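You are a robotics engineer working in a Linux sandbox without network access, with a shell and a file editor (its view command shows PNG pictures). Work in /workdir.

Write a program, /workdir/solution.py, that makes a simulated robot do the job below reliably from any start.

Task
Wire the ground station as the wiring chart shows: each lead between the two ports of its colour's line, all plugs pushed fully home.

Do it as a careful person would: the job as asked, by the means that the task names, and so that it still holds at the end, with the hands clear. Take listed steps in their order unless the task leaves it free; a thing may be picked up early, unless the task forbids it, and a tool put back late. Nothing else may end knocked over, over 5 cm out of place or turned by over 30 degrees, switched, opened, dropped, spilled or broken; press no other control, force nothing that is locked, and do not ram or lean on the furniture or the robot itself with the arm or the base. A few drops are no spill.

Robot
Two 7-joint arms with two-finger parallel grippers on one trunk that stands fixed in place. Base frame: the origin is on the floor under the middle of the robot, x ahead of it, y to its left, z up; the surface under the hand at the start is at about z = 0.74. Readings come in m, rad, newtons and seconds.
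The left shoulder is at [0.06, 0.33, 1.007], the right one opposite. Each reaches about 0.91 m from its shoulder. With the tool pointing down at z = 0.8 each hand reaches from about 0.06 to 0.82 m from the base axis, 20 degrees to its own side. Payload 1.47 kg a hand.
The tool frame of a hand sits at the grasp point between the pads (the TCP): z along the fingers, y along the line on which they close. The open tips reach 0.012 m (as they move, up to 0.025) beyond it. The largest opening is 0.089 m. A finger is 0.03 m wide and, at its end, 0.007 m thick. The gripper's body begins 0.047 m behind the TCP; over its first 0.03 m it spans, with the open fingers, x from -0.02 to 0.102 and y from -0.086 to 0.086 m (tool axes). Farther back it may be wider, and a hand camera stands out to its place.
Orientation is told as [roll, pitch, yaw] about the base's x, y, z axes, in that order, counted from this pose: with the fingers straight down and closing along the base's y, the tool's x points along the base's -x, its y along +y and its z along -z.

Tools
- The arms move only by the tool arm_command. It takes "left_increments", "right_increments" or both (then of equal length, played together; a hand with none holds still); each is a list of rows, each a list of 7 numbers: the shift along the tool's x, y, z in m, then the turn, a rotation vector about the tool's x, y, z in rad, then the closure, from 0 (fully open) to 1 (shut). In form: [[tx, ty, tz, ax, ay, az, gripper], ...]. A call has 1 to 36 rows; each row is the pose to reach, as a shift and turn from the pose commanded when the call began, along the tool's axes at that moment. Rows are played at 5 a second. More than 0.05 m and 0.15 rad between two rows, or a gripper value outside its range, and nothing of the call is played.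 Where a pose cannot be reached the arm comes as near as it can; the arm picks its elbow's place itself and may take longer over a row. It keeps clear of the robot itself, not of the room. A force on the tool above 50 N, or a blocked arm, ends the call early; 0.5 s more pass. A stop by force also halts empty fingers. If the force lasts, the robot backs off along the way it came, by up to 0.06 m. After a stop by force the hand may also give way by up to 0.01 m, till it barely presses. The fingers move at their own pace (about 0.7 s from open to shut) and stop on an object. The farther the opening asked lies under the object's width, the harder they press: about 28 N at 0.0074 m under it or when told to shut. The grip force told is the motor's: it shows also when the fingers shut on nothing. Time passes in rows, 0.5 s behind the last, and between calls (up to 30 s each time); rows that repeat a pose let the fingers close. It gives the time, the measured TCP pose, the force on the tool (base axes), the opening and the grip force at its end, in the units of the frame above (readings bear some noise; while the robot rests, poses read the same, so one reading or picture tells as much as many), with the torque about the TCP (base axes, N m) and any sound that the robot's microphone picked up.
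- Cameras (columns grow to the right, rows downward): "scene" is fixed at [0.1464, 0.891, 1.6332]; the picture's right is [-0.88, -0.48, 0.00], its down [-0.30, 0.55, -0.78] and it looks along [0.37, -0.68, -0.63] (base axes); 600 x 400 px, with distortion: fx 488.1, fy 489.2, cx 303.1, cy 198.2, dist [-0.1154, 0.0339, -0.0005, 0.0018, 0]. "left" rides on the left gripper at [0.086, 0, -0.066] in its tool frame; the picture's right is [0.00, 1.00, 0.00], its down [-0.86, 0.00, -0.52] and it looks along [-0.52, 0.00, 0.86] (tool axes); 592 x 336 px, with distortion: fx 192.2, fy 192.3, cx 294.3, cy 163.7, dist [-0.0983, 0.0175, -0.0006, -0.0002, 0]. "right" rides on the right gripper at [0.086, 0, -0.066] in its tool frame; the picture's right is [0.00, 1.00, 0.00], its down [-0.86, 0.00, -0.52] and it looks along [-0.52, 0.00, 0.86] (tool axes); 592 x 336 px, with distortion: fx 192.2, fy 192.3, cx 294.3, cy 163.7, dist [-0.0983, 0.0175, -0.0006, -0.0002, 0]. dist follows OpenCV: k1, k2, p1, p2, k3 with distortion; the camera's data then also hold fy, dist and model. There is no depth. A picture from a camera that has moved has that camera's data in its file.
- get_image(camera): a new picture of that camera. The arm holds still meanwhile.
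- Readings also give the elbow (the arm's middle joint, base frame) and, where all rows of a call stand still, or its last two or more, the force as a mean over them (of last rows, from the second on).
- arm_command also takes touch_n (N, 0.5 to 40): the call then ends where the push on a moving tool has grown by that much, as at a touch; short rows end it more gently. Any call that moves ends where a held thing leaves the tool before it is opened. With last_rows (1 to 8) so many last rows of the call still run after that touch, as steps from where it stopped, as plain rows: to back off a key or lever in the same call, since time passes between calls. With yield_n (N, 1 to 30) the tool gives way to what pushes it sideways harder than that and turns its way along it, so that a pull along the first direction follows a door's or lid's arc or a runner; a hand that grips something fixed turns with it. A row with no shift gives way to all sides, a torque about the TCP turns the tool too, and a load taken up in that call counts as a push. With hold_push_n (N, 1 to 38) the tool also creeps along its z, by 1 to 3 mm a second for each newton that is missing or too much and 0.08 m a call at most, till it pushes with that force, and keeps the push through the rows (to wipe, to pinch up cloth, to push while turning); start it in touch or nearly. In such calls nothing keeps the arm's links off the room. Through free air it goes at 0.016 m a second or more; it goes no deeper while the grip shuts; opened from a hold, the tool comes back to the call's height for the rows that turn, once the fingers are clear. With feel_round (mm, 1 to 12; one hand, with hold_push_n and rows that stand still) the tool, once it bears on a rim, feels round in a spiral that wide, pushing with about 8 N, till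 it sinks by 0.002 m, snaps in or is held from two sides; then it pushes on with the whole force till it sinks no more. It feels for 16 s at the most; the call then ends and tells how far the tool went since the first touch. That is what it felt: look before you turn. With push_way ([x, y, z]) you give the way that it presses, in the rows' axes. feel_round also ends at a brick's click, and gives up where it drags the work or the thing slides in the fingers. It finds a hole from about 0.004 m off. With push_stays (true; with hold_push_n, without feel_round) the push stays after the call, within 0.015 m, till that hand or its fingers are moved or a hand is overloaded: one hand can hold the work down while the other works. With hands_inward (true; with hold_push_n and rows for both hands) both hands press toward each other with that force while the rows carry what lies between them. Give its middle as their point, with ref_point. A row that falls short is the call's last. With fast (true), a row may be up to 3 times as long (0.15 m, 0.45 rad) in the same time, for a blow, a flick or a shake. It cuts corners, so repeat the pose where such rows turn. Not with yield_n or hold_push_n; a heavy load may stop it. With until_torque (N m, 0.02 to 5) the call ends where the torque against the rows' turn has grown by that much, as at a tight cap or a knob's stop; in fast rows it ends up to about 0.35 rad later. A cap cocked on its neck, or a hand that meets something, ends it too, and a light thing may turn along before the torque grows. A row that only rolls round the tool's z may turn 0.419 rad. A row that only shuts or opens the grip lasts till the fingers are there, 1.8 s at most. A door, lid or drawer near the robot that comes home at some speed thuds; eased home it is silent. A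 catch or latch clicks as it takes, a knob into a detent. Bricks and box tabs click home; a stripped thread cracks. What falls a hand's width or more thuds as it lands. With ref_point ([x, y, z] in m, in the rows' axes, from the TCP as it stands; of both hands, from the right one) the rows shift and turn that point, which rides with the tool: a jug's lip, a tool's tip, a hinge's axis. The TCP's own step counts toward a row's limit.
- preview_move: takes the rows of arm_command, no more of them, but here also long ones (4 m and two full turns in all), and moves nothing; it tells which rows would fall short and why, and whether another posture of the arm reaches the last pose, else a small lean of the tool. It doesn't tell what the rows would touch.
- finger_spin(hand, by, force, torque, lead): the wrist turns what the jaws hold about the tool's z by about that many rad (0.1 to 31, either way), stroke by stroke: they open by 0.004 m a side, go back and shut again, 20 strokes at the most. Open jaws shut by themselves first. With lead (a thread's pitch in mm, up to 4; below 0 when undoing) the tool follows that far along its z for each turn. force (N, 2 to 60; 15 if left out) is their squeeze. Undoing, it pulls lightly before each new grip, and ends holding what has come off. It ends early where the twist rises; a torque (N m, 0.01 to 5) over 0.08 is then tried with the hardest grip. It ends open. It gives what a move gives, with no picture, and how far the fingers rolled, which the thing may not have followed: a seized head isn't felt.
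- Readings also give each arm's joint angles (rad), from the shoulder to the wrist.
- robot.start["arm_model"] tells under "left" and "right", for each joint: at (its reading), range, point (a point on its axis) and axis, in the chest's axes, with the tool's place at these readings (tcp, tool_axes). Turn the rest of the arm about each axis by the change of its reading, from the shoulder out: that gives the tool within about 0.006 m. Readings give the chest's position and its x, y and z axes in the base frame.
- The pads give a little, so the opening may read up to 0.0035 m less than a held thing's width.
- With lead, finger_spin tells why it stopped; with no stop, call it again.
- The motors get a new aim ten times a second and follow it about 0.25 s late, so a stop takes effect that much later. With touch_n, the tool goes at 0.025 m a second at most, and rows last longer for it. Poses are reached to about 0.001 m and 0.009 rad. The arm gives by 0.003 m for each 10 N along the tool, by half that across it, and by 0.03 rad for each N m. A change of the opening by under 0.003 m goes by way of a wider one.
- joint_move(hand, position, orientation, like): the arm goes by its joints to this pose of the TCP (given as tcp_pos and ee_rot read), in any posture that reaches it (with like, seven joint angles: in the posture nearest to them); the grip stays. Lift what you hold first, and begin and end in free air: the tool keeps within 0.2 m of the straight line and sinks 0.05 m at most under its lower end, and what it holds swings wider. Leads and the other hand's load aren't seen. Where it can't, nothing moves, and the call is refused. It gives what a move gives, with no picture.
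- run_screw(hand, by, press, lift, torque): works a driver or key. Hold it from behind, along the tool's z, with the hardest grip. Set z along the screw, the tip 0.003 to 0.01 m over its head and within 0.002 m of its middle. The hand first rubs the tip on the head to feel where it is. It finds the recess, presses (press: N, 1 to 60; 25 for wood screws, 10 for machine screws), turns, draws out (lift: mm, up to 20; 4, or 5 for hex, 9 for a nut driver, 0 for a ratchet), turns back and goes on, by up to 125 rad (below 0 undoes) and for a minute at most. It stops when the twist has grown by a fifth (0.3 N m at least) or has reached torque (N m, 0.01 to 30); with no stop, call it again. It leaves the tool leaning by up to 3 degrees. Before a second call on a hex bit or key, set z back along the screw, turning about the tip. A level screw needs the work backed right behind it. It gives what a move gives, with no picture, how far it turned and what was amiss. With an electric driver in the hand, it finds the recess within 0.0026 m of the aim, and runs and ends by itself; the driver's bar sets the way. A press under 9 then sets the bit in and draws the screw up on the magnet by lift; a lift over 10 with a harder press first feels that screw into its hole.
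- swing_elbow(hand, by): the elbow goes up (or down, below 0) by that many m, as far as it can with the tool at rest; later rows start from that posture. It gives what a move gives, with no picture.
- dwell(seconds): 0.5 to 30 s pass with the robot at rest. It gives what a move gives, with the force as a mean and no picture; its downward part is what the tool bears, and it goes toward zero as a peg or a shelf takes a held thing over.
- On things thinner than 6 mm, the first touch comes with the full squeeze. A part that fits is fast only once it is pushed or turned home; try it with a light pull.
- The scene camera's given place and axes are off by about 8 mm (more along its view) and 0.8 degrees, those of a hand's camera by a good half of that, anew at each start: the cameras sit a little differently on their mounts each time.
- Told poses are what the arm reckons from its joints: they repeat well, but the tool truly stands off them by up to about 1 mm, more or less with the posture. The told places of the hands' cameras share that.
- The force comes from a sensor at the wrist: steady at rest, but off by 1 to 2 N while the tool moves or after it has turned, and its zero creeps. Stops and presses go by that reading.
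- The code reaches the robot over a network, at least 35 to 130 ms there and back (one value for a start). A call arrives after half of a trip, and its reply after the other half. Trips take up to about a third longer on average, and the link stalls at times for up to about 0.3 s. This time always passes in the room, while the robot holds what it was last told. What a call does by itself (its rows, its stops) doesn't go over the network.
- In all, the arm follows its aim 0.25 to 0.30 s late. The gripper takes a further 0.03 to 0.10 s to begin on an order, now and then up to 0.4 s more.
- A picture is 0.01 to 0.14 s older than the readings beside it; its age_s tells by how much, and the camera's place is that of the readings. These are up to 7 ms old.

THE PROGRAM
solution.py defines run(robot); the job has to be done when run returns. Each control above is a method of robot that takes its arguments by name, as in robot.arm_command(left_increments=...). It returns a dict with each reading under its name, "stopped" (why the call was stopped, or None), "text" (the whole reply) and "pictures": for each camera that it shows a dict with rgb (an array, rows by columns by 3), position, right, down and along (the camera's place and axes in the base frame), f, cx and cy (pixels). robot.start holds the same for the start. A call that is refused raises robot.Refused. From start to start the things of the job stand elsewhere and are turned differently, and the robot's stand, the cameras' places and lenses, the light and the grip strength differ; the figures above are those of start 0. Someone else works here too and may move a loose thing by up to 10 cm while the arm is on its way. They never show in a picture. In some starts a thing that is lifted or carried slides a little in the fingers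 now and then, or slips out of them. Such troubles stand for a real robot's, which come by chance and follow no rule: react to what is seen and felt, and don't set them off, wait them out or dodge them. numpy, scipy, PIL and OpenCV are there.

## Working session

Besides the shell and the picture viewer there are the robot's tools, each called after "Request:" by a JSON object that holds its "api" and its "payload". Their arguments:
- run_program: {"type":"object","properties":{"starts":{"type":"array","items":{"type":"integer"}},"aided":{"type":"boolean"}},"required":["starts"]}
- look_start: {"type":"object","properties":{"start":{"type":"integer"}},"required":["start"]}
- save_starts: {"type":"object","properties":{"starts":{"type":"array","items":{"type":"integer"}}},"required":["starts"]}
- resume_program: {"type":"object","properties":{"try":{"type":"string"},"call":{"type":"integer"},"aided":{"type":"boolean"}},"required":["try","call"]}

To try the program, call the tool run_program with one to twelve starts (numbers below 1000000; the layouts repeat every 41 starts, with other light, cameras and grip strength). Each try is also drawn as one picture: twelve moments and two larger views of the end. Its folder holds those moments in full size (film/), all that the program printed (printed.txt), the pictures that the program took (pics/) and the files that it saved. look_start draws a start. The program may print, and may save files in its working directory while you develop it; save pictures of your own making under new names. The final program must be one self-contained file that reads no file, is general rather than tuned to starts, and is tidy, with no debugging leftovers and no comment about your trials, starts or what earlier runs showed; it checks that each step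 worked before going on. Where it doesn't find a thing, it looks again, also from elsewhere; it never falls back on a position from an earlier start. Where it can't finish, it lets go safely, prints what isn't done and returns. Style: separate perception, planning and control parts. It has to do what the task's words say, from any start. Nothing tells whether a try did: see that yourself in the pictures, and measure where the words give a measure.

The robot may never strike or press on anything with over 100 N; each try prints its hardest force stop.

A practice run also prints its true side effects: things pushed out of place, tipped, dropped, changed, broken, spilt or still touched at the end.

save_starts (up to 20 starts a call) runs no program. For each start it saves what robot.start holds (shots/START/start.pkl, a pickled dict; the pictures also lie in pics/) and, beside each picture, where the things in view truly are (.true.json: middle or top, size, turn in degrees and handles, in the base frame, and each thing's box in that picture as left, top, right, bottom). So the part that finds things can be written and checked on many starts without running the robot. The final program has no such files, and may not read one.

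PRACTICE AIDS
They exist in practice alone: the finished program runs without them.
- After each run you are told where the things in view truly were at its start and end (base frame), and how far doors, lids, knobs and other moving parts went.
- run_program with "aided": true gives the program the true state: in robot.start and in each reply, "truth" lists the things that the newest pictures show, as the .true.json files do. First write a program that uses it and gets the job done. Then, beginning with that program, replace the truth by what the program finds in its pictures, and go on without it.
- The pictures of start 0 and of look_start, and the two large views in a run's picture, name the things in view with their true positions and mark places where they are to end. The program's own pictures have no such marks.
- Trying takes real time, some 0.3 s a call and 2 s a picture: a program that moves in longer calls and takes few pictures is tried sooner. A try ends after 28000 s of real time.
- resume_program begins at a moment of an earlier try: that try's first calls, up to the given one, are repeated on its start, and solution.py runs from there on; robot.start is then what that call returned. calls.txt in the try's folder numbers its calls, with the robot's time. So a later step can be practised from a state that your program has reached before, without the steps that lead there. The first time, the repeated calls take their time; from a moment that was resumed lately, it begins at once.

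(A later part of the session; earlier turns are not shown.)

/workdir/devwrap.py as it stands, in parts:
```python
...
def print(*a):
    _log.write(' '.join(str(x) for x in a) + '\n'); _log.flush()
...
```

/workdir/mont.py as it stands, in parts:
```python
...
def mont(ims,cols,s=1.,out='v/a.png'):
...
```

View /workdir/v/a.png

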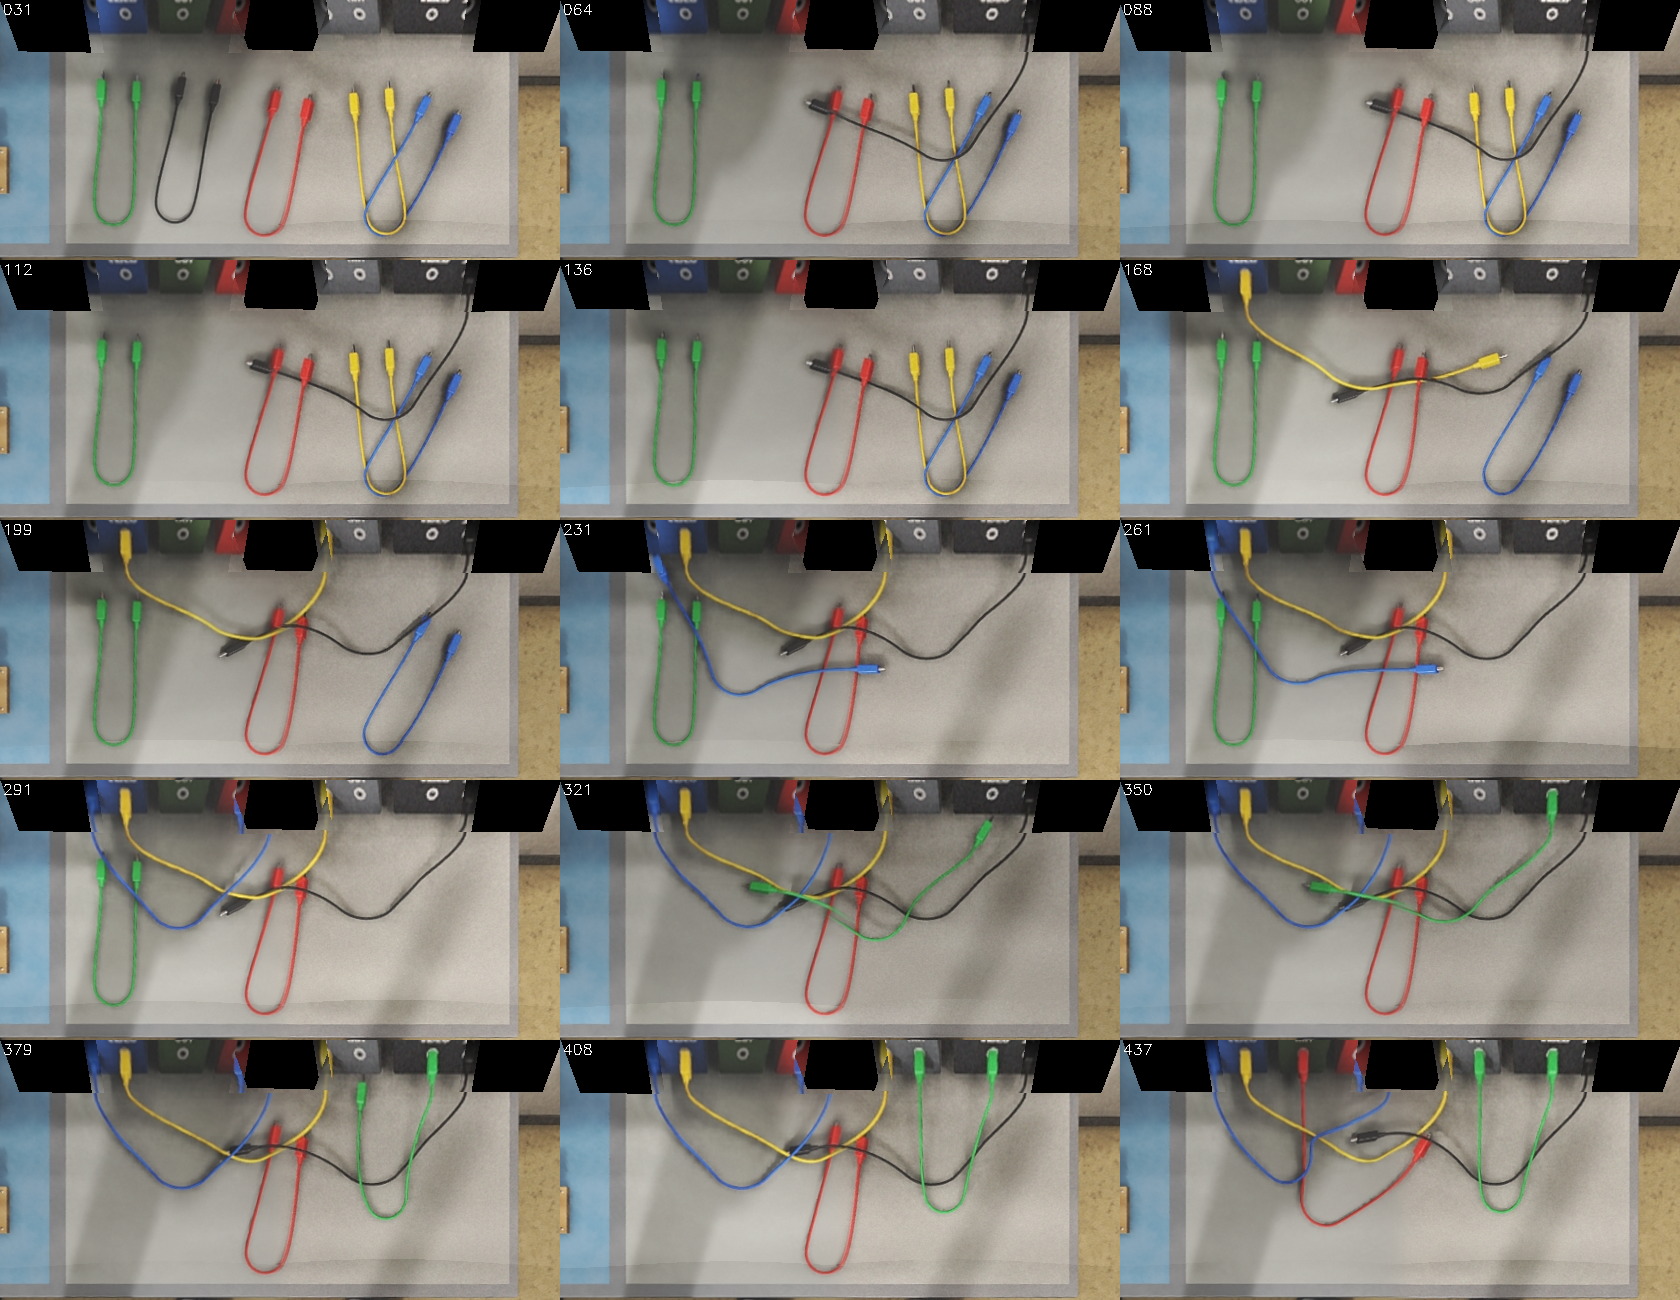

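```bash
cd /workdir && ls && cat src/00_head.py src/10_geometry.py src/20_ports.py src/50_arms.py
```

```text
build.sh
cal_17_left.pkl
cal_17_right.pkl
cal_3_left.pkl
cal_3_right.pkl
cal_4_left.pkl
cal_4_right.pkl
dev.py
devwrap.py
exp1.py
lib0.py
mont.py
ov.py
pics
runs
scenes.py
shots
solution.py
src
start0
t1.py
t2.py
t3.py
v
"""Wires the ground station: reads the chart, then plugs each lead into the ports of its colour."""

from collections import Counter
from dataclasses import dataclass, field

import cv2
import numpy as np
from scipy.optimize import least_squares
from scipy.spatial import cKDTree
from scipy.spatial.transform import Rotation

HANDS = ("left", "right")
SIDE = {"left": 1.0, "right": -1.0}
TOLD_TABLE = 0.74

# The equipment, in metres.
PORT_COUNT = 10
PORT_HEIGHT = 0.034
RING_RADIUS, HOLE_RADIUS = 0.008, 0.0038
BODY_LENGTH, BODY_WIDTH = 0.030, 0.012
COLOURS = ("red", "yellow", "green", "blue", "black")
HUES = {"red": -0.02, "yellow": 0.98, "green": 2.34, "blue": -2.41}
PIN_LENGTH = {"red": 0.010, "blue": 0.010, "black": 0.010, "yellow": 0.014, "green": 0.014}

# The gripper.
FULL_OPENING = 0.0888
FINGER_REACH, FINGER_HALF_WIDTH, FINGER_THICKNESS = 0.0255, 0.015, 0.007
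# ============================================================================ geometry

DOWN = np.diag([-1.0, 1.0, -1.0])
UP = np.array([0.0, 0.0, 1.0])


def turn(vector):
    return Rotation.from_rotvec(vector).as_matrix()


def turn_vector(matrix):
    return Rotation.from_matrix(matrix).as_rotvec()


def pose(position, yaw=0.0, tilt=0.0, roll=0.0):
    """A tool pose: the fingers point down and, by tilt, ahead along yaw."""
    return np.array([*position, yaw, tilt, roll], float)


def tool_axes(tool):
    yaw, tilt, roll = tool[3:]
    return Rotation.from_euler("xyz", [roll, -tilt, yaw]).as_matrix() @ DOWN


def shifted(tool, shift):
    return tool + np.r_[shift, 0, 0, 0]


def pose_carrying(offset, point, yaw, tilt):
    """The pose that brings the point at offset (tool axes) to point."""
    tool = pose(point, yaw, tilt)
    return shifted(tool, -tool_axes(tool) @ offset)


def heading(yaw):
    return np.array([np.cos(yaw), np.sin(yaw), 0.0])


def wrapped(angle):
    return (angle + np.pi) % (2 * np.pi) - np.pi


def unit(vectors):
    return vectors / np.linalg.norm(vectors, axis=-1, keepdims=True)


class View:
    """A picture with its camera; mount is the camera's offset (shift, turn) from its told place."""

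    def __init__(self, picture, mount=np.zeros(6)):
        self.rgb = np.asarray(picture["rgb"], np.float32)
        self.focal = np.array([picture["f"], picture.get("fy", picture["f"])])
        self.centre = np.array([picture["cx"], picture["cy"]])
        self.dist = np.array(picture.get("dist", np.zeros(5)), float)
        axes = np.column_stack([picture["right"], picture["down"], picture["along"]])
        self.told_axes = Rotation.from_matrix(axes).as_matrix()
        self.told_position = np.array(picture["position"], float)
        self.remount(mount)

    def remount(self, mount):
        self.position = self.told_position + self.told_axes @ mount[:3]
        self.axes = self.told_axes @ turn(mount[3:])

    def _distorted(self, flat):
        k1, k2, p1, p2, k3 = self.dist
        x, y = flat[..., 0], flat[..., 1]
        r2 = x * x + y * y
        gain = 1 + r2 * (k1 + r2 * (k2 + r2 * k3))
        return np.stack([x * gain + 2 * p1 * x * y + p2 * (r2 + 2 * x * x),
                         y * gain + p1 * (r2 + 2 * y * y) + 2 * p2 * x * y], -1)

    def project(self, points):
        local = (np.asarray(points) - self.position) @ self.axes
        flat = np.clip(local[..., :2] / np.maximum(local[..., 2:], 1e-6), -3, 3)
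        return self._distorted(flat) * self.focal + self.centre

    def rays(self, pixels):
        seen = (np.asarray(pixels, float) - self.centre) / self.focal
        flat = seen.copy()
        for _ in range(20):
            flat += 0.9 * (seen - self._distorted(flat))
        return unit(np.concatenate([flat, np.ones_like(flat[..., :1])], -1) @ self.axes.T)

    def on_level(self, pixels, height):
        rays = self.rays(pixels)
        return self.position + rays * (height - self.position[2]) / rays[..., 2:]

    def inside(self, pixels, margin=0):
        rows, columns = self.rgb.shape[:2]
        return ((pixels[..., 0] >= margin) & (pixels[..., 0] <= columns - 1 - margin)
                & (pixels[..., 1] >= margin) & (pixels[..., 1] <= rows - 1 - margin))

    def sample(self, pixels, image=None, method=cv2.INTER_LINEAR):
        """Values of the picture, or of a map of its size, at a 2-D grid of pixels."""
        return cv2.remap(self.rgb if image is None else image, pixels.astype(np.float32), None,
                         method, borderMode=cv2.BORDER_REPLICATE)
# ============================================================================ perception: ports


class Station:
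    """The row of ports, from left to right. Its frame: x into the devices, z up from the table."""

    def __init__(self, ports):
        self.ports = ports
        self.yaw = -np.arctan(np.polyfit(ports[:, 1], ports[:, 0], 1)[0])
        self.ahead, self.left = heading(self.yaw), heading(self.yaw + np.pi / 2)
        self.axes = np.column_stack([self.ahead, self.left, UP])
        self.table = np.median(ports[:, 2]) - PORT_HEIGHT
        self.origin = np.r_[(ports[0, :2] + ports[-1, :2]) / 2, self.table]

    def to_base(self, local):
        return self.origin + np.asarray(local) @ self.axes.T

    def to_local(self, points):
        return (np.asarray(points) - self.origin) @ self.axes


def ring_template(step):
    ticks = np.arange(-round(0.011 / step), round(0.011 / step) + 1) * step
    radius = np.hypot(*np.meshgrid(ticks, ticks))
    ring = ((radius > HOLE_RADIUS) & (radius < RING_RADIUS)).astype(np.float32)
    return cv2.GaussianBlur(ring, (0, 0), 0.0009 / step)


def find_rings(view):
    """Rough places of the white port rings in a view, found on upright planes at many distances."""
    step, level = 0.001, TOLD_TABLE + PORT_HEIGHT
    template = ring_template(step)
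    half = len(template) // 2
    whiteness = view.rgb.min(2)
    y, z = np.meshgrid(view.position[1] + np.arange(-0.4, 0.4, step), level + np.arange(-18, 19) * step)
    found = []
    for x in view.position[0] + np.arange(0.1, 0.55, 0.012):
        pixels = view.project(np.stack([np.full_like(y, x), y, z], -1))
        score = cv2.matchTemplate(view.sample(pixels, whiteness), template, cv2.TM_CCOEFF_NORMED)
        whole = cv2.erode(view.inside(pixels).astype(np.uint8), np.ones((19, 19), np.uint8))
        peaks = (score > 0.85) & (score == cv2.dilate(score, np.ones((9, 9), np.uint8)))
        for row, column in np.argwhere(peaks & (whole[half:-half, half:-half] > 0)):
            found.append((score[row, column], pixels[row + half, column + half]))
    kept = []
    for _, pixel in sorted(found, key=lambda item: -item[0]):
        if all(np.linalg.norm(pixel - other) > 5 for other in kept):
            kept.append(pixel)
    return [view.on_level(pixel, level) for pixel in kept]


def ring_near(view, point, left, reach=0.004, least=0.86):
    """The middle of the ring near point, on the upright plane through point; None if there is none."""
    step = 0.00025
    template = ring_template(step)
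    slack = round(reach / step)
    ticks = np.arange(-(len(template) // 2) - slack, len(template) // 2 + slack + 1) * step
    across, up = np.meshgrid(ticks, ticks)
    pixels = view.project(point + across[..., None] * left + up[..., None] * UP)
    if not view.inside(pixels[slack:-slack, slack:-slack]).all():
        return None
    score = cv2.matchTemplate(view.sample(pixels, view.rgb.min(2)), template, cv2.TM_CCOEFF_NORMED)
    row, column = np.unravel_index(score.argmax(), score.shape)
    if score[row, column] < least or min(row, column) == 0 or max(row, column) == 2 * slack:
        return None

    def summit(before, at, after):
        return 0.5 * (before - after) / min(before - 2 * at + after, -1e-9)

    return (point + (column - slack + summit(*score[row, column - 1:column + 2])) * step * left
            + (row - slack + summit(*score[row - 1:row + 2, column])) * step * UP)


def ring_row(points):
    """Merges rough ring places into one row, from left to right."""
    if len(points) == 0:
        return np.empty((0, 3))
    points = np.array(points)
    points = points[np.abs(points[:, 0] - np.sort(points[:, 0])[len(points) // 2]) < 0.04]
    points = points[np.argsort(-points[:, 1])]
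    groups = np.split(points, np.nonzero(-np.diff(points[:, 1]) > 0.018)[0] + 1)
    return np.array([np.median(group, 0) for group in groups])


def adjust_bundle(sightings, ports):
    """Fits the ports and both cameras' mounts to sightings (hand, view, port number, pixel)."""

    def misfit(values):
        mounts, places = dict(zip(HANDS, values[:12].reshape(2, 6))), values[12:].reshape(-1, 3)
        errors = []
        for (hand, view), (numbers, pixels) in by_view.items():
            view.remount(mounts[hand])
            errors.append((view.project(places[numbers]) - pixels).ravel())
        line = np.polyval(np.polyfit(places[:, 1], places[:, 0], 1), places[:, 1])
        errors += [values[:12] * np.tile([30, 30, 30, 20, 20, 20], 2),
                   (places[:, 0] - line) * 1000, (places[:, 2] - places[:, 2].mean()) * 1000]
        return np.concatenate(errors)

    by_view = {}
    for hand, view, number, pixel in sightings:
        numbers, pixels = by_view.setdefault((hand, view), ([], []))
        numbers.append(number)
        pixels.append(pixel)
    fit = least_squares(misfit, np.r_[np.zeros(12), ports.ravel()], x_scale=0.001, loss="soft_l1",
                        f_scale=0.4, max_nfev=40)
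    misfit(fit.x)
    return dict(zip(HANDS, fit.x[:12].reshape(2, 6))), fit.x[12:].reshape(-1, 3)


def measure_ports(rings):
    """The cameras' mounts and the ports, from (hand, view, rough ring places) of many views."""
    ports = ring_row([point for _, _, points in rings for point in points])
    sightings = []
    for hand, view, points in rings:
        for point in points:
            distances = np.linalg.norm((ports - point) * [0.5, 1, 1], axis=1)
            middle = ring_near(view, point, heading(np.pi / 2))
            if middle is not None and distances.min() < 0.016:
                sightings.append((hand, view, int(distances.argmin()), view.project(middle)))
    counts = Counter(number for _, _, number, _ in sightings)
    sure = sorted(number for number, count in counts.items() if count >= 3)
    if len(sure) != PORT_COUNT:
        return None
    return adjust_bundle([(hand, view, sure.index(number), pixel)
                          for hand, view, number, pixel in sightings if number in sure], ports[sure])
# ============================================================================ control: arms


class Blocked(Exception):
    """A hand did not get where it was sent."""


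class Arms:
    """Moves the hands along paths of poses and keeps track of the poses commanded."""

    def __init__(self, robot):
        self.robot = robot
        self.readings = robot.start
        self.aim = {hand: pose([0, 0, 0]) for hand in HANDS}
        self.aim = {hand: self.measured(hand) for hand in HANDS}
        self.closure = {hand: 0.0 for hand in HANDS}
        self.mounts = {hand: np.zeros(6) for hand in HANDS}
        self.heard = ""

    def measured(self, hand):
        roll, pitch, yaw = self.readings[hand + "_ee_rot"]
        yaw = self.aim[hand][3] + wrapped(yaw - self.aim[hand][3])
        return pose(self.readings[hand + "_tcp_pos"], yaw, -pitch, roll)

    def width(self, hand):
        return self.readings[hand + "_width"]

    def force(self, hand):
        return np.array(self.readings.get(hand + "_mean force", self.readings[hand + "_force"]))

    def look(self, hand):
        return View(self.robot.get_image(camera=hand)["pictures"][hand], self.mounts[hand])

    def _rows(self, hand, poses):
        start, axes = self.aim[hand], tool_axes(self.aim[hand])
        return [[*map(float, (goal[:3] - start[:3]) @ axes), *map(float, turn_vector(axes.T @ tool_axes(goal))),
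                 float(self.closure[hand])] for goal in poses]

    def _steps(self, hand, path, stride, swing=0.12):
        steps, last = [], self.aim[hand]
        for goal in path:
            count = max(np.linalg.norm(goal[:3] - last[:3]) / stride, np.linalg.norm(goal[3:] - last[3:]) / swing)
            steps += list(np.linspace(last, goal, max(int(np.ceil(count)), 1) + 1)[1:])
            last = goal
        return steps

    def can_reach(self, hand, path):
        try:
            reply = self.robot.preview_move(
                **{hand + "_increments": self._rows(hand, self._steps(hand, path, 1.0, 0.8))})
        except self.robot.Refused:
            return False
        return "fall short" not in reply["text"]

    def play(self, paths, stride=0.045, rest=0, **options):
        """Plays the hands' paths together; returns why the robot stopped early, or None."""
        steps = {hand: self._steps(hand, path, stride) for hand, path in paths.items()}
        length = max(map(len, steps.values())) + rest
        steps = {hand: poses + poses[-1:] * (length - len(poses)) for hand, poses in steps.items()}
        self.heard = ""
        for first in range(0, length, 24):
            chunk = {hand: poses[first:first + 24] for hand, poses in steps.items()}
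            self.readings = self.robot.arm_command(
                **{hand + "_increments": self._rows(hand, poses) for hand, poses in chunk.items()}, **options)
            self.heard += str(self.readings.get("heard", ""))
            stopped = self.readings["stopped"]
            for hand, poses in chunk.items():
                stopped = self._follow(hand, poses) or stopped
            if stopped:
                return stopped
        return None

    def _follow(self, hand, poses):
        """Works out the pose commanded after a call that was to play poses."""
        start = self.aim[hand]
        self.aim[hand] = poses[-1]
        reached = self.measured(hand)
        if self.readings["stopped"]:
            line = np.concatenate([np.linspace(a, b, 50) for a, b in zip([start] + poses, poses)])
            self.aim[hand] = line[np.linalg.norm((line - reached) * [1, 1, 1, 0.05, 0.05, 0.05], axis=1).argmin()]
        error = reached - self.aim[hand]
        give = 0.004 + 0.0008 * np.linalg.norm(self.force(hand))
        if np.linalg.norm(error[:3]) > give or np.linalg.norm(error[3:]) > 0.04:
            self.aim[hand] = reached
            return f"the {hand} hand fell short"
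        if "now the measured one" in self.readings["text"]:
            self.aim[hand] = reached
        return None

    def move(self, paths, **options):
        stopped = self.play(paths, **options)
        if stopped:
            raise Blocked(stopped)

    def feel(self, hand, goal, newtons, stride):
        """Goes toward goal until the hand meets that force; tells whether it did."""
        return bool(self.play({hand: [goal]}, stride=stride, touch_n=newtons))

    def set_opening(self, hand, opening):
        """Takes effect with the hand's next move."""
        self.closure[hand] = float(np.clip(1 - opening / FULL_OPENING, 0, 1))

    def grip(self, hand, opening):
        self.set_opening(hand, opening)
        self.play({hand: [self.aim[hand]]}, rest=1)
```

```bash
cd /workdir && cat exp1.py devwrap.py build.sh dev.py mont.py scenes.py ov.py; ls runs runs/007_start2 | head -80
```

```text
def survey(arms):
    arms.move({h: [pose([0.40, SIDE[h] * 0.19, 0.98], 0, 0.45)] for h in HANDS}, rest=2)
    rings = [(h, v, find_rings(v)) for h in HANDS for v in [arms.look(h)]]
    row = ring_row([p for _, _, ps in rings for p in ps]); print('rough', row.T)
    face, mid = np.median(row[:, 0]), (row[0, 1] + row[-1, 1]) / 2
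    for back, y, z, yaw, tilt, roll in ((0.10, 0.15, 0.86, 0, 0.55, 0), (0.12, 0.22, 0.86, -0.45, 0.3, 0), (0.10, 0.2, 0.85, 0, 0.5, 0.25), (0.12, 0.19, 0.86, 0.45, 0.35, 0), (0.10, 0.2, 0.85, 0, 0.5, -0.25)):
        arms.move({h: [pose([face - back, mid + SIDE[h] * y, z], SIDE[h] * yaw, tilt, SIDE[h] * roll)] for h in HANDS}, rest=2)
        rings += [(h, v, find_rings(v)) for h in HANDS for v in [arms.look(h)]]
    arms.mounts, ports = measure_ports(rings); print('mounts', {h: list(map(float, m.round(5))) for h, m in arms.mounts.items()}); print('ports', ports.round(5).tolist())
    return Station(ports)

def true_plugs():
    out = []
    for t in SPY.truth:
        if 'plug' in t['name']:
            c = t['name'].split()[0]; yaw = wrapped(np.radians(t['yaw'] + 90))
            out.append((c, np.array(t['centre']) + heading(yaw) * (0.015 - PIN_LENGTH[c] / 2), yaw, t['tilt']))
    return out

def overview(arms, st):
    P = []
    for back in (0.26, 0.14):
        for h in HANDS: arms.set_opening(h, 1)
        arms.play({h: [pose(st.to_base([-back, SIDE[h] * 0.17, 0.19]), 0, 0)] for h in HANDS}, rest=1)
        for h in HANDS: arms.look(h); P += true_plugs()
    Q = []
    for p in P:
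        if all(np.linalg.norm(p[1] - q[1]) > 0.003 for q in Q): Q.append(p)
    return Q

def run(robot):
    arms = Arms(robot); st = survey(arms)
    arms.play({h: [pose(st.to_base([-0.06, SIDE[h] * 0.16, 0.30]), -SIDE[h] * 0.15, 0.95)] for h in HANDS}, rest=1)
    for h in HANDS: arms.look(h)
    wiring = 'blue yellow red red blue black yellow green green black'.split()
    for n in (9, 5, 1, 6, 0, 4, 8, 7, 2, 3):
        c = wiring[n]; tilt = 0.42 if n >= 7 else 0.28
        for attempt in range(3):
            P = [p for p in overview(arms, st) if p[0] == c and not (p[1][2] > 0.77 and st.to_local(p[1])[0] > -0.01)]
            robot.get_image(camera='scene')
            if not P: break
            c, front, yaw, tl = max(P, key=lambda p: p[1][1] * (1 if n == wiring.index(c) else -1))
            print('PLUG', n, c, st.to_local(front), np.degrees(yaw), tl)
            g = pose_carrying([-0.015, 0, FINGER_REACH], front - 0.004 * heading(yaw), yaw, tilt)
            g[2] = front[2] - 0.006 + FINGER_REACH * np.cos(tilt) + 0.015 * np.sin(tilt) + 0.001
            H = (front - g[:3]) @ tool_axes(g)
            def cost(h, p): return np.linalg.norm(p[:3] - 0.247 * tool_axes(p)[:, 2] - [0.06, SIDE[h] * 0.33, 1.007]) + (SIDE[h] * p[3] < -0.9)
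            home = pose_carrying(H, st.ports[n], 0, tilt)
            h = min(HANDS, key=lambda h: max(cost(h, g), cost(h, home))); relay = max(cost(h, g), cost(h, home)) > 0.69
            if relay: h = min(HANDS, key=lambda h: cost(h, g))
            o = HANDS[h == 'left']; print('HAND', h, relay, cost(h, g), cost(h, home))
            arms.play({o: [pose([0.33, SIDE[o] * 0.52, 1.05], 0, 0)]})
            for s in (1, -1):
                v = pose(g[:3] + s * 0.06 * heading(yaw + np.pi / 2) + 0.07 * UP, yaw, 0.1); v[0] = min(v[0], st.origin[0] - 0.11)
                arms.play({h: [v]}, rest=1); arms.look(h)
            arms.set_opening(h, 0.026)
            arms.play({h: [shifted(g, 0.045 * UP)]}, rest=1); arms.look(h)
            arms.play({h: [shifted(g, 0.007 * UP)]}, stride=0.02)
            arms.feel(h, shifted(g, -0.005 * UP), 3, 0.002)
            arms.play({h: [shifted(arms.aim[h], 0.001 * UP)]}); arms.grip(h, 0)
            m = arms.measured(h); H = (front - m[:3]) @ tool_axes(m); H[1] = 0; print('H', H); arms.look(h)
            lift = shifted(arms.aim[h], 0.06 * UP)
            if not 0.0105 < arms.width(h) < 0.0135:
                arms.grip(h, 0.026); arms.play({h: [lift]}); continue
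            if relay:
                d = pose(st.to_base([-0.16, np.clip(st.to_local(home[:3])[1], -0.05, 0.05) - st.origin[1] * 0.7, 0]), 0, tilt); d[2] = arms.aim[h][2]
                arms.play({h: [lift, shifted(d, 0.06 * UP), shifted(d, 0.004 * UP)]}, stride=0.025); arms.grip(h, 0.026); arms.play({h: [shifted(d, 0.08 * UP)]}); continue
            def at(gap): return pose_carrying(H, st.ports[n] - gap * st.ahead, st.yaw, tilt)
            arms.play({h: [lift, shifted(at(0.08), 0.032 * UP), at(0.05)]}, stride=0.025, rest=2)
            v = arms.look(h); r = ring_near(v, st.ports[n], st.left, least=0.6); print('RING', None if r is None else (r - st.ports[n]) * 1000)
            arms.play({h: [at(PIN_LENGTH[c] + 0.003)]}, stride=0.012)
            arms.feel(h, at(-0.002), 6, 0.0012); print('PROBE', (arms.measured(h) - at(0))[:3] * 1000)
            arms.feel(h, at(-0.012), 17, 0.0015); print('SEAT', (arms.measured(h) - at(0))[:3] * 1000, arms.heard); ok = 'snap' in arms.heard
            arms.grip(h, 0.024)
            arms.play({h: [shifted(arms.aim[h], [-0.02, 0, 0.05])]}, stride=0.02, rest=1); arms.look(h)
            arms.play({h: [shifted(arms.aim[h], [-0.06, 0, 0.05])]})
            if ok: break
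    overview(arms, st); robot.get_image(camera='scene')


import time as _time, pickle as _pickle, json as _json, traceback as _tb
_log = open('log.txt', 'w')
_truth = open('truth.jsonl', 'w')
np.set_printoptions(precision=4, suppress=True, linewidth=200)
def print(*a):
    _log.write(' '.join(str(x) for x in a) + '\n'); _log.flush()
class _Spy:
    def __init__(s, robot):
        s._r = robot; s.start = robot.start; s.Refused = robot.Refused; s.n = 0; s.truth = robot.start.get('truth'); s.t0 = _time.time()
    def __getattr__(s, name):
        f = getattr(s._r, name)
        def call(**kw):
            s.n += 1
            r = f(**kw)
            if r.get('truth'): s.truth = r['truth']
            rec = {k: v for k, v in r.items() if k not in ('pictures', 'text')}
            _truth.write(_json.dumps({'n': s.n, 'call': name, 'kw': {k: v for k, v in kw.items() if 'incre' not in k}, **rec}, default=str) + '\n'); _truth.flush()
            if name == 'get_image':
                p = dict(r['pictures'][kw['camera']]); rgb = p.pop('rgb')
                print(f'  #{s.n} image {kw["camera"]} {p["position"]}')
            elif name == 'preview_move':
                print(f'  #{s.n} preview {list(kw)[0][:5]} {r["text"][:200]}')
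            else:
                hs = [h for h in HANDS if h + '_increments' in kw or kw.get('hand') == h]
                print(f'  #{s.n} {name[:3]} t={r["time"]} real={_time.time()-s.t0:.0f}', *[f'{h[0]} {r[h+"_tcp_pos"]} {r[h+"_ee_rot"]} F{r[h+"_force"]} w{r[h+"_width"]} e{r[h+"_elbow"][2]:.2f}'.replace(', ', ',') for h in hs], {k: v for k, v in kw.items() if 'incre' not in k} or '', r.get('heard') or '', (r['stopped'] or '')[:110], ' '.join(l[:150] for l in r['text'].split('\n') if 'short' in l))
            return r
        return call
_run = run
def run(robot):
    global SPY
    SPY = _Spy(robot)
    try:
        _run(SPY)
    except Exception:
        print(_tb.format_exc()); raise
#!/bin/bash
# usage: build.sh [extra files]
cd /workdir
python3 - "$@" <<'PY'
import sys,glob,re
parts=[open(f).read().rstrip('\n') for f in sorted(glob.glob('src/*.py'))]
s='\n\n\n'.join(parts)+'\n'
if len(sys.argv)==1: s=re.sub(r'(?m)^.*#DEV\n','',s)
for f in sys.argv[1:]: s+=open(f).read()
open('solution.py','w').write(s); compile(s,'solution.py','exec')
PY
import numpy as np, cv2, pickle, glob, json, os, itertools, time
from dataclasses import dataclass
from scipy.spatial.transform import Rotation
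from scipy.optimize import least_squares
from scipy import ndimage
from mont import mont
np.set_printoptions(precision=4,suppress=True,linewidth=170)
for _f in sorted(glob.glob('/workdir/src/*.py')): exec(compile(open(_f).read(),_f,'exec'))
def pic(f):
    if f.endswith('.pkl'): return list(pickle.load(open(f,'rb'))['pictures'].values())[0]
    d=json.load(open(f[:-4]+'.json')); d['rgb']=cv2.imread(f)[...,::-1].copy(); return d
def bgr(a): return np.ascontiguousarray(np.clip(a,0,255).astype(np.uint8)[...,::-1])
import sys,cv2,numpy as np,pickle
def load(f):
    if f.endswith('.pkl'):
        r=pickle.load(open(f,'rb')); p=list(r['pictures'].values())[0]; return p['rgb'][...,::-1].copy()
    return cv2.imread(f)
def mont(ims,cols,s=1.,out='v/a.png'):
    ims=[cv2.resize(i,None,fx=s,fy=s,interpolation=cv2.INTER_CUBIC if s>=1 else cv2.INTER_AREA) for i in ims]
    h=max(i.shape[0] for i in ims); w=max(i.shape[1] for i in ims)
    rows=(len(ims)+cols-1)//cols
    o=np.zeros((rows*h,cols*w,3),np.uint8)
    for k,i in enumerate(ims):
        if i.ndim==2: i=cv2.cvtColor(i,cv2.COLOR_GRAY2BGR)
        o[k//cols*h:k//cols*h+i.shape[0],k%cols*w:k%cols*w+i.shape[1]]=i
    cv2.imwrite(out,o)
if __name__=='__main__':
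    mont([load(f) for f in sys.argv[3:]],int(sys.argv[1]),float(sys.argv[2]))
from dev import *
import sys
def station_of(d):
    for l in open(d+'/log.txt'):
        if l.startswith('ports'): return Station(np.array(eval(l[6:])))
def mounts_of(d):
    for l in open(d+'/log.txt'):
        if l.startswith('mounts'): return {k:np.array(v) for k,v in eval(l[7:]).items()}
def top(v,st,res=0.0015,h=0.006):
    y,x=np.meshgrid(np.arange(0.42,-0.42,-res),np.arange(0.07,-0.36,-res))
    px=v.project(st.to_base(np.stack([x,y,0*x+h],-1)))
    return bgr(v.sample(px,method=cv2.INTER_CUBIC)*v.inside(px)[...,None])
if __name__=='__main__':
    d=sys.argv[1]; st=station_of(d); out=[]
    F=sorted(glob.glob(d+'/pics/*scene.png'))[1:]
    for f in eval('F'+(sys.argv[2] if len(sys.argv)>2 else '')):
        im=top(View(pic(f)),st); cv2.putText(im,os.path.basename(f)[:-10],(2,14),0,0.5,(255,255,255)); out.append(im)
    mont(out,3)
from scenes import *
def mosaic(V,st,res=0.0015):
    y,x=np.meshgrid(np.arange(0.42,-0.42,-res),np.arange(0.05,-0.34,-res)); acc=0;W=1e-6
    P=st.to_base(np.stack([x,y,0*x+0.004],-1))
    for v in V:
        px=v.project(P); w=(v.inside(px)&((px[...,1]<186)|((px[...,1]<285)&(abs(px[...,0]-294)<55))|((px[...,1]<225)&(abs(px[...,0]-294)>125))))/(np.linalg.norm(P-v.position,axis=-1)/0.3)**30
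        acc=acc+v.sample(px,method=cv2.INTER_CUBIC)*w[...,None]; W=W+w
    return bgr(acc/W[...,None])
if __name__=='__main__':
    d=sys.argv[1]; st=station_of(d); M=mounts_of(d); out=[]
    F=sorted(glob.glob(d+'/pics/*.png'),key=lambda f:int(os.path.basename(f).split('_')[0]))
    I=[i for i,f in enumerate(F) if 'scene' in f][1:]
    for i in eval('I'+sys.argv[2]):
        im=mosaic([View(pic(f),M[f[:-4].split('_')[-1]]) for f in F[i-4:i]],st); cv2.putText(im,os.path.basename(F[i])[:-10],(2,14),0,0.5,(255,255,255)); out.append(im)
    mont(out,3)
runs:
002_start4
003_start17
003_start3
003_start4
004_start4
005_start4
006_start17
006_start4
007_start11
007_start2
007_start3
007_start4

runs/007_start2:
calls.txt
film
film.png
log.txt
pics
printed.txt
solution.py
truth.jsonl
```

View /workdir/start0/pics/000_scene.png

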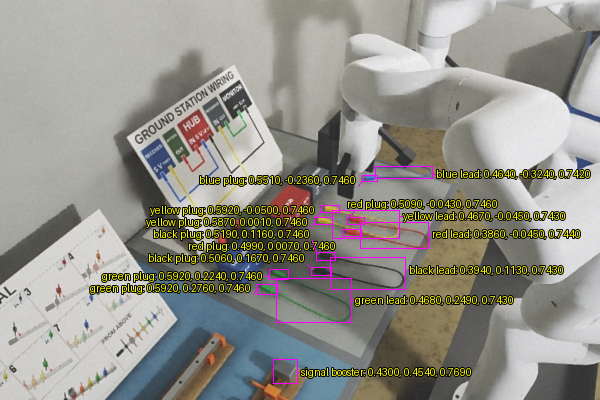

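```bash
cd /workdir && ls runs/007_start2/pics | grep png | head -40; head -c 3000 runs/007_start2/log.txt; cat runs/007_start2/printed.txt | head -c 4000
```

```text
000_left.png
000_right.png
000_scene.png
002_left.png
003_right.png
005_left.png
006_right.png
009_left.png
010_right.png
012_left.png
013_right.png
016_left.png
017_right.png
019_left.png
020_right.png
023_left.png
024_right.png
026_left.png
027_right.png
029_left.png
030_right.png
031_scene.png
034_right.png
037_right.png
039_right.png
045_right.png
048_right.png
055_right.png
059_left.png
060_right.png
062_left.png
063_right.png
064_scene.png
068_left.png
070_left.png
072_left.png
078_left.png
083_left.png
084_right.png
086_left.png
  #1 arm t=1.8 real=1 l [0.4,0.1898,0.9796] [0.0,-0.452,0.0] F[-0.2,0.0,0.0] w0.089 e1.27 r [0.3998,-0.1902,0.9796] [0.002,-0.452,0.002] F[-0.2,0.2,0.0] w0.089 e1.25    
  #2 image left [0.2936 0.1896 1.0011]
  #3 image right [ 0.2927 -0.1903  1.0021]
rough [[ 0.5334  0.5334  0.5319  0.5314  0.5324  0.5324  0.5324  0.5325  0.5327  0.5335]
 [ 0.2761  0.2338  0.1559  0.0837  0.0409 -0.0022 -0.0684 -0.1113 -0.2058 -0.2545]
 [ 0.774   0.774   0.774   0.774   0.774   0.774   0.774   0.774   0.774   0.774 ]]
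  #4 arm t=3.9 real=5 l [0.4325,0.1608,0.8594] [-0.002,-0.553,0.004] F[-0.1,0.1,-0.1] w0.089 e1.30 r [0.432,-0.1392,0.8598] [0.0,-0.55,0.0] F[-0.6,0.3,-0.2] w0.089 e1.30    
  #5 image left [0.3244 0.1603 0.8701]
  #6 image right [ 0.3235 -0.1388  0.8714]
  #7 arm t=6.4 real=10 l [0.4124,0.2304,0.8601] [0.003,-0.302,-0.456] F[-0.3,-0.1,0.0] w0.089 e1.29 r [0.4122,-0.2092,0.8598] [-0.004,-0.303,0.452] F[-0.5,0.4,-0.1] w0.089 e1.27    
  #8 image left [0.3206 0.2751 0.8974]
  #9 image right [ 0.3198 -0.2536  0.8978]
  #10 arm t=8.9 real=14 l [0.4325,0.2106,0.8499] [0.248,-0.501,0.0] F[-0.1,0.2,0.1] w0.089 e1.30 r [0.4323,-0.1886,0.8499] [-0.25,-0.499,0.002] F[-0.6,0.3,-0.5] w0.089 e1.30    
  #11 image left [0.326  0.1943 0.8643]
  #12 image right [ 0.3255 -0.1726  0.8655]
  #13 arm t=11.5 real=18 l [0.4127,0.2004,0.86] [0.002,-0.349,0.452] F[-0.1,-0.1,-0.1] w0.089 e1.30 r [0.4121,-0.1792,0.8598] [-0.002,-0.351,-0.449] F[-0.1,0.1,0.1] w0.089 e1.30    
  #14 image left [0.3195 0.155  0.8923]
  #15 image right [ 0.3183 -0.134   0.893 ]
  #16 arm t=14.0 real=22 l [0.4323,0.2101,0.8502] [-0.249,-0.499,0.001] F[-0.2,0.2,-0.1] w0.089 e1.30 r [0.4324,-0.1894,0.85] [0.249,-0.499,0.003] F[-0.8,0.1,-0.3] w0.089 e1.30    
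  #17 image left [0.3257 0.2261 0.865 ]
  #18 image right [ 0.3256 -0.2058  0.8656]
mounts {'left': [0.00057, 0.00395, -0.0061, 0.00494, 0.0038, -0.00055], 'right': [-0.00441, 0.00199, -0.0057, -0.00175, 0.00402, 0.00511]}
ports [[0.53457, 0.28047, 0.77435], [0.53456, 0.23649, 0.77434], [0.53448, 0.16042, 0.77436], [0.53452, 0.08636, 0.77429], [0.53454, 0.04227, 0.77431], [0.53457, -0.0017, 0.77429], [0.53454, -0.06977, 0.77438], [0.53453, -0.11376, 0.77439], [0.53454, -0.20976, 0.77434], [0.53452, -0.25775, 0.77431]]
  #19 arm t=17.8 real=28 l [0.475,0.1705,1.0408] [0.002,-0.949,-0.15] F[0.1,0.0,0.2] w0.089 e1.28 r [0.4747,-0.1489,1.0406] [0.002,-0.95,0.148] F[-1.3,0.3,-1.3] w0.089 e1.28    
  #20 image left [0.3716 0.1858 1.0087]
  #21 image right [ 0.3713 -0.1643  1.0094]
  #22 arm t=20.6 real=32 l [0.2735,0.181,0.9305] [0.002,0.002,0.0] F[-0.1,0.2,0.2] w0.089 e1.26 r [0.2742,-0.1588,0.9303] [0.0,0.0,0.0] F[0.0,0.2,0.1] w0.089 e1.25    
  #23 image left [0.188  0.1807 0.9966]
  #24 image right [ 0.1874 -0.1586  0.9971]
  #25 arm t=22.2 real=35 l [0.395,0.1812,0.9299] [0.002,0.004,0.0] F[-0.3,0.0,-0.1] w0.089 e1.30 r [0.3951,-0.1589,0.9302] [-0.002,0.0,0.0] F[-0.5,0.2,0.2] w0.089 e1.29    
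  #26 image left [0.3086 0.1811 0.9958]
  #27 image 
```

```bash
cd /workdir && python3 - <<'E'
from dev import *
ims=[]
for s in (2,3,4,11):
    F=sorted(glob.glob(f'runs/007_start{s}/pics/*.png'),key=lambda f:int(os.path.basename(f).split('_')[0]))
    print([os.path.basename(f) for f in F[15:17]])
    for f in F[15:17]: ims.append(cv2.imread(f)[::-1,::-1].copy())
mont(ims,2,1.25)
E
```

```text
['023_left.png', '024_right.png']
['023_left.png', '024_right.png']
['022_left.png', '023_right.png']
['023_left.png', '024_right.png']
```

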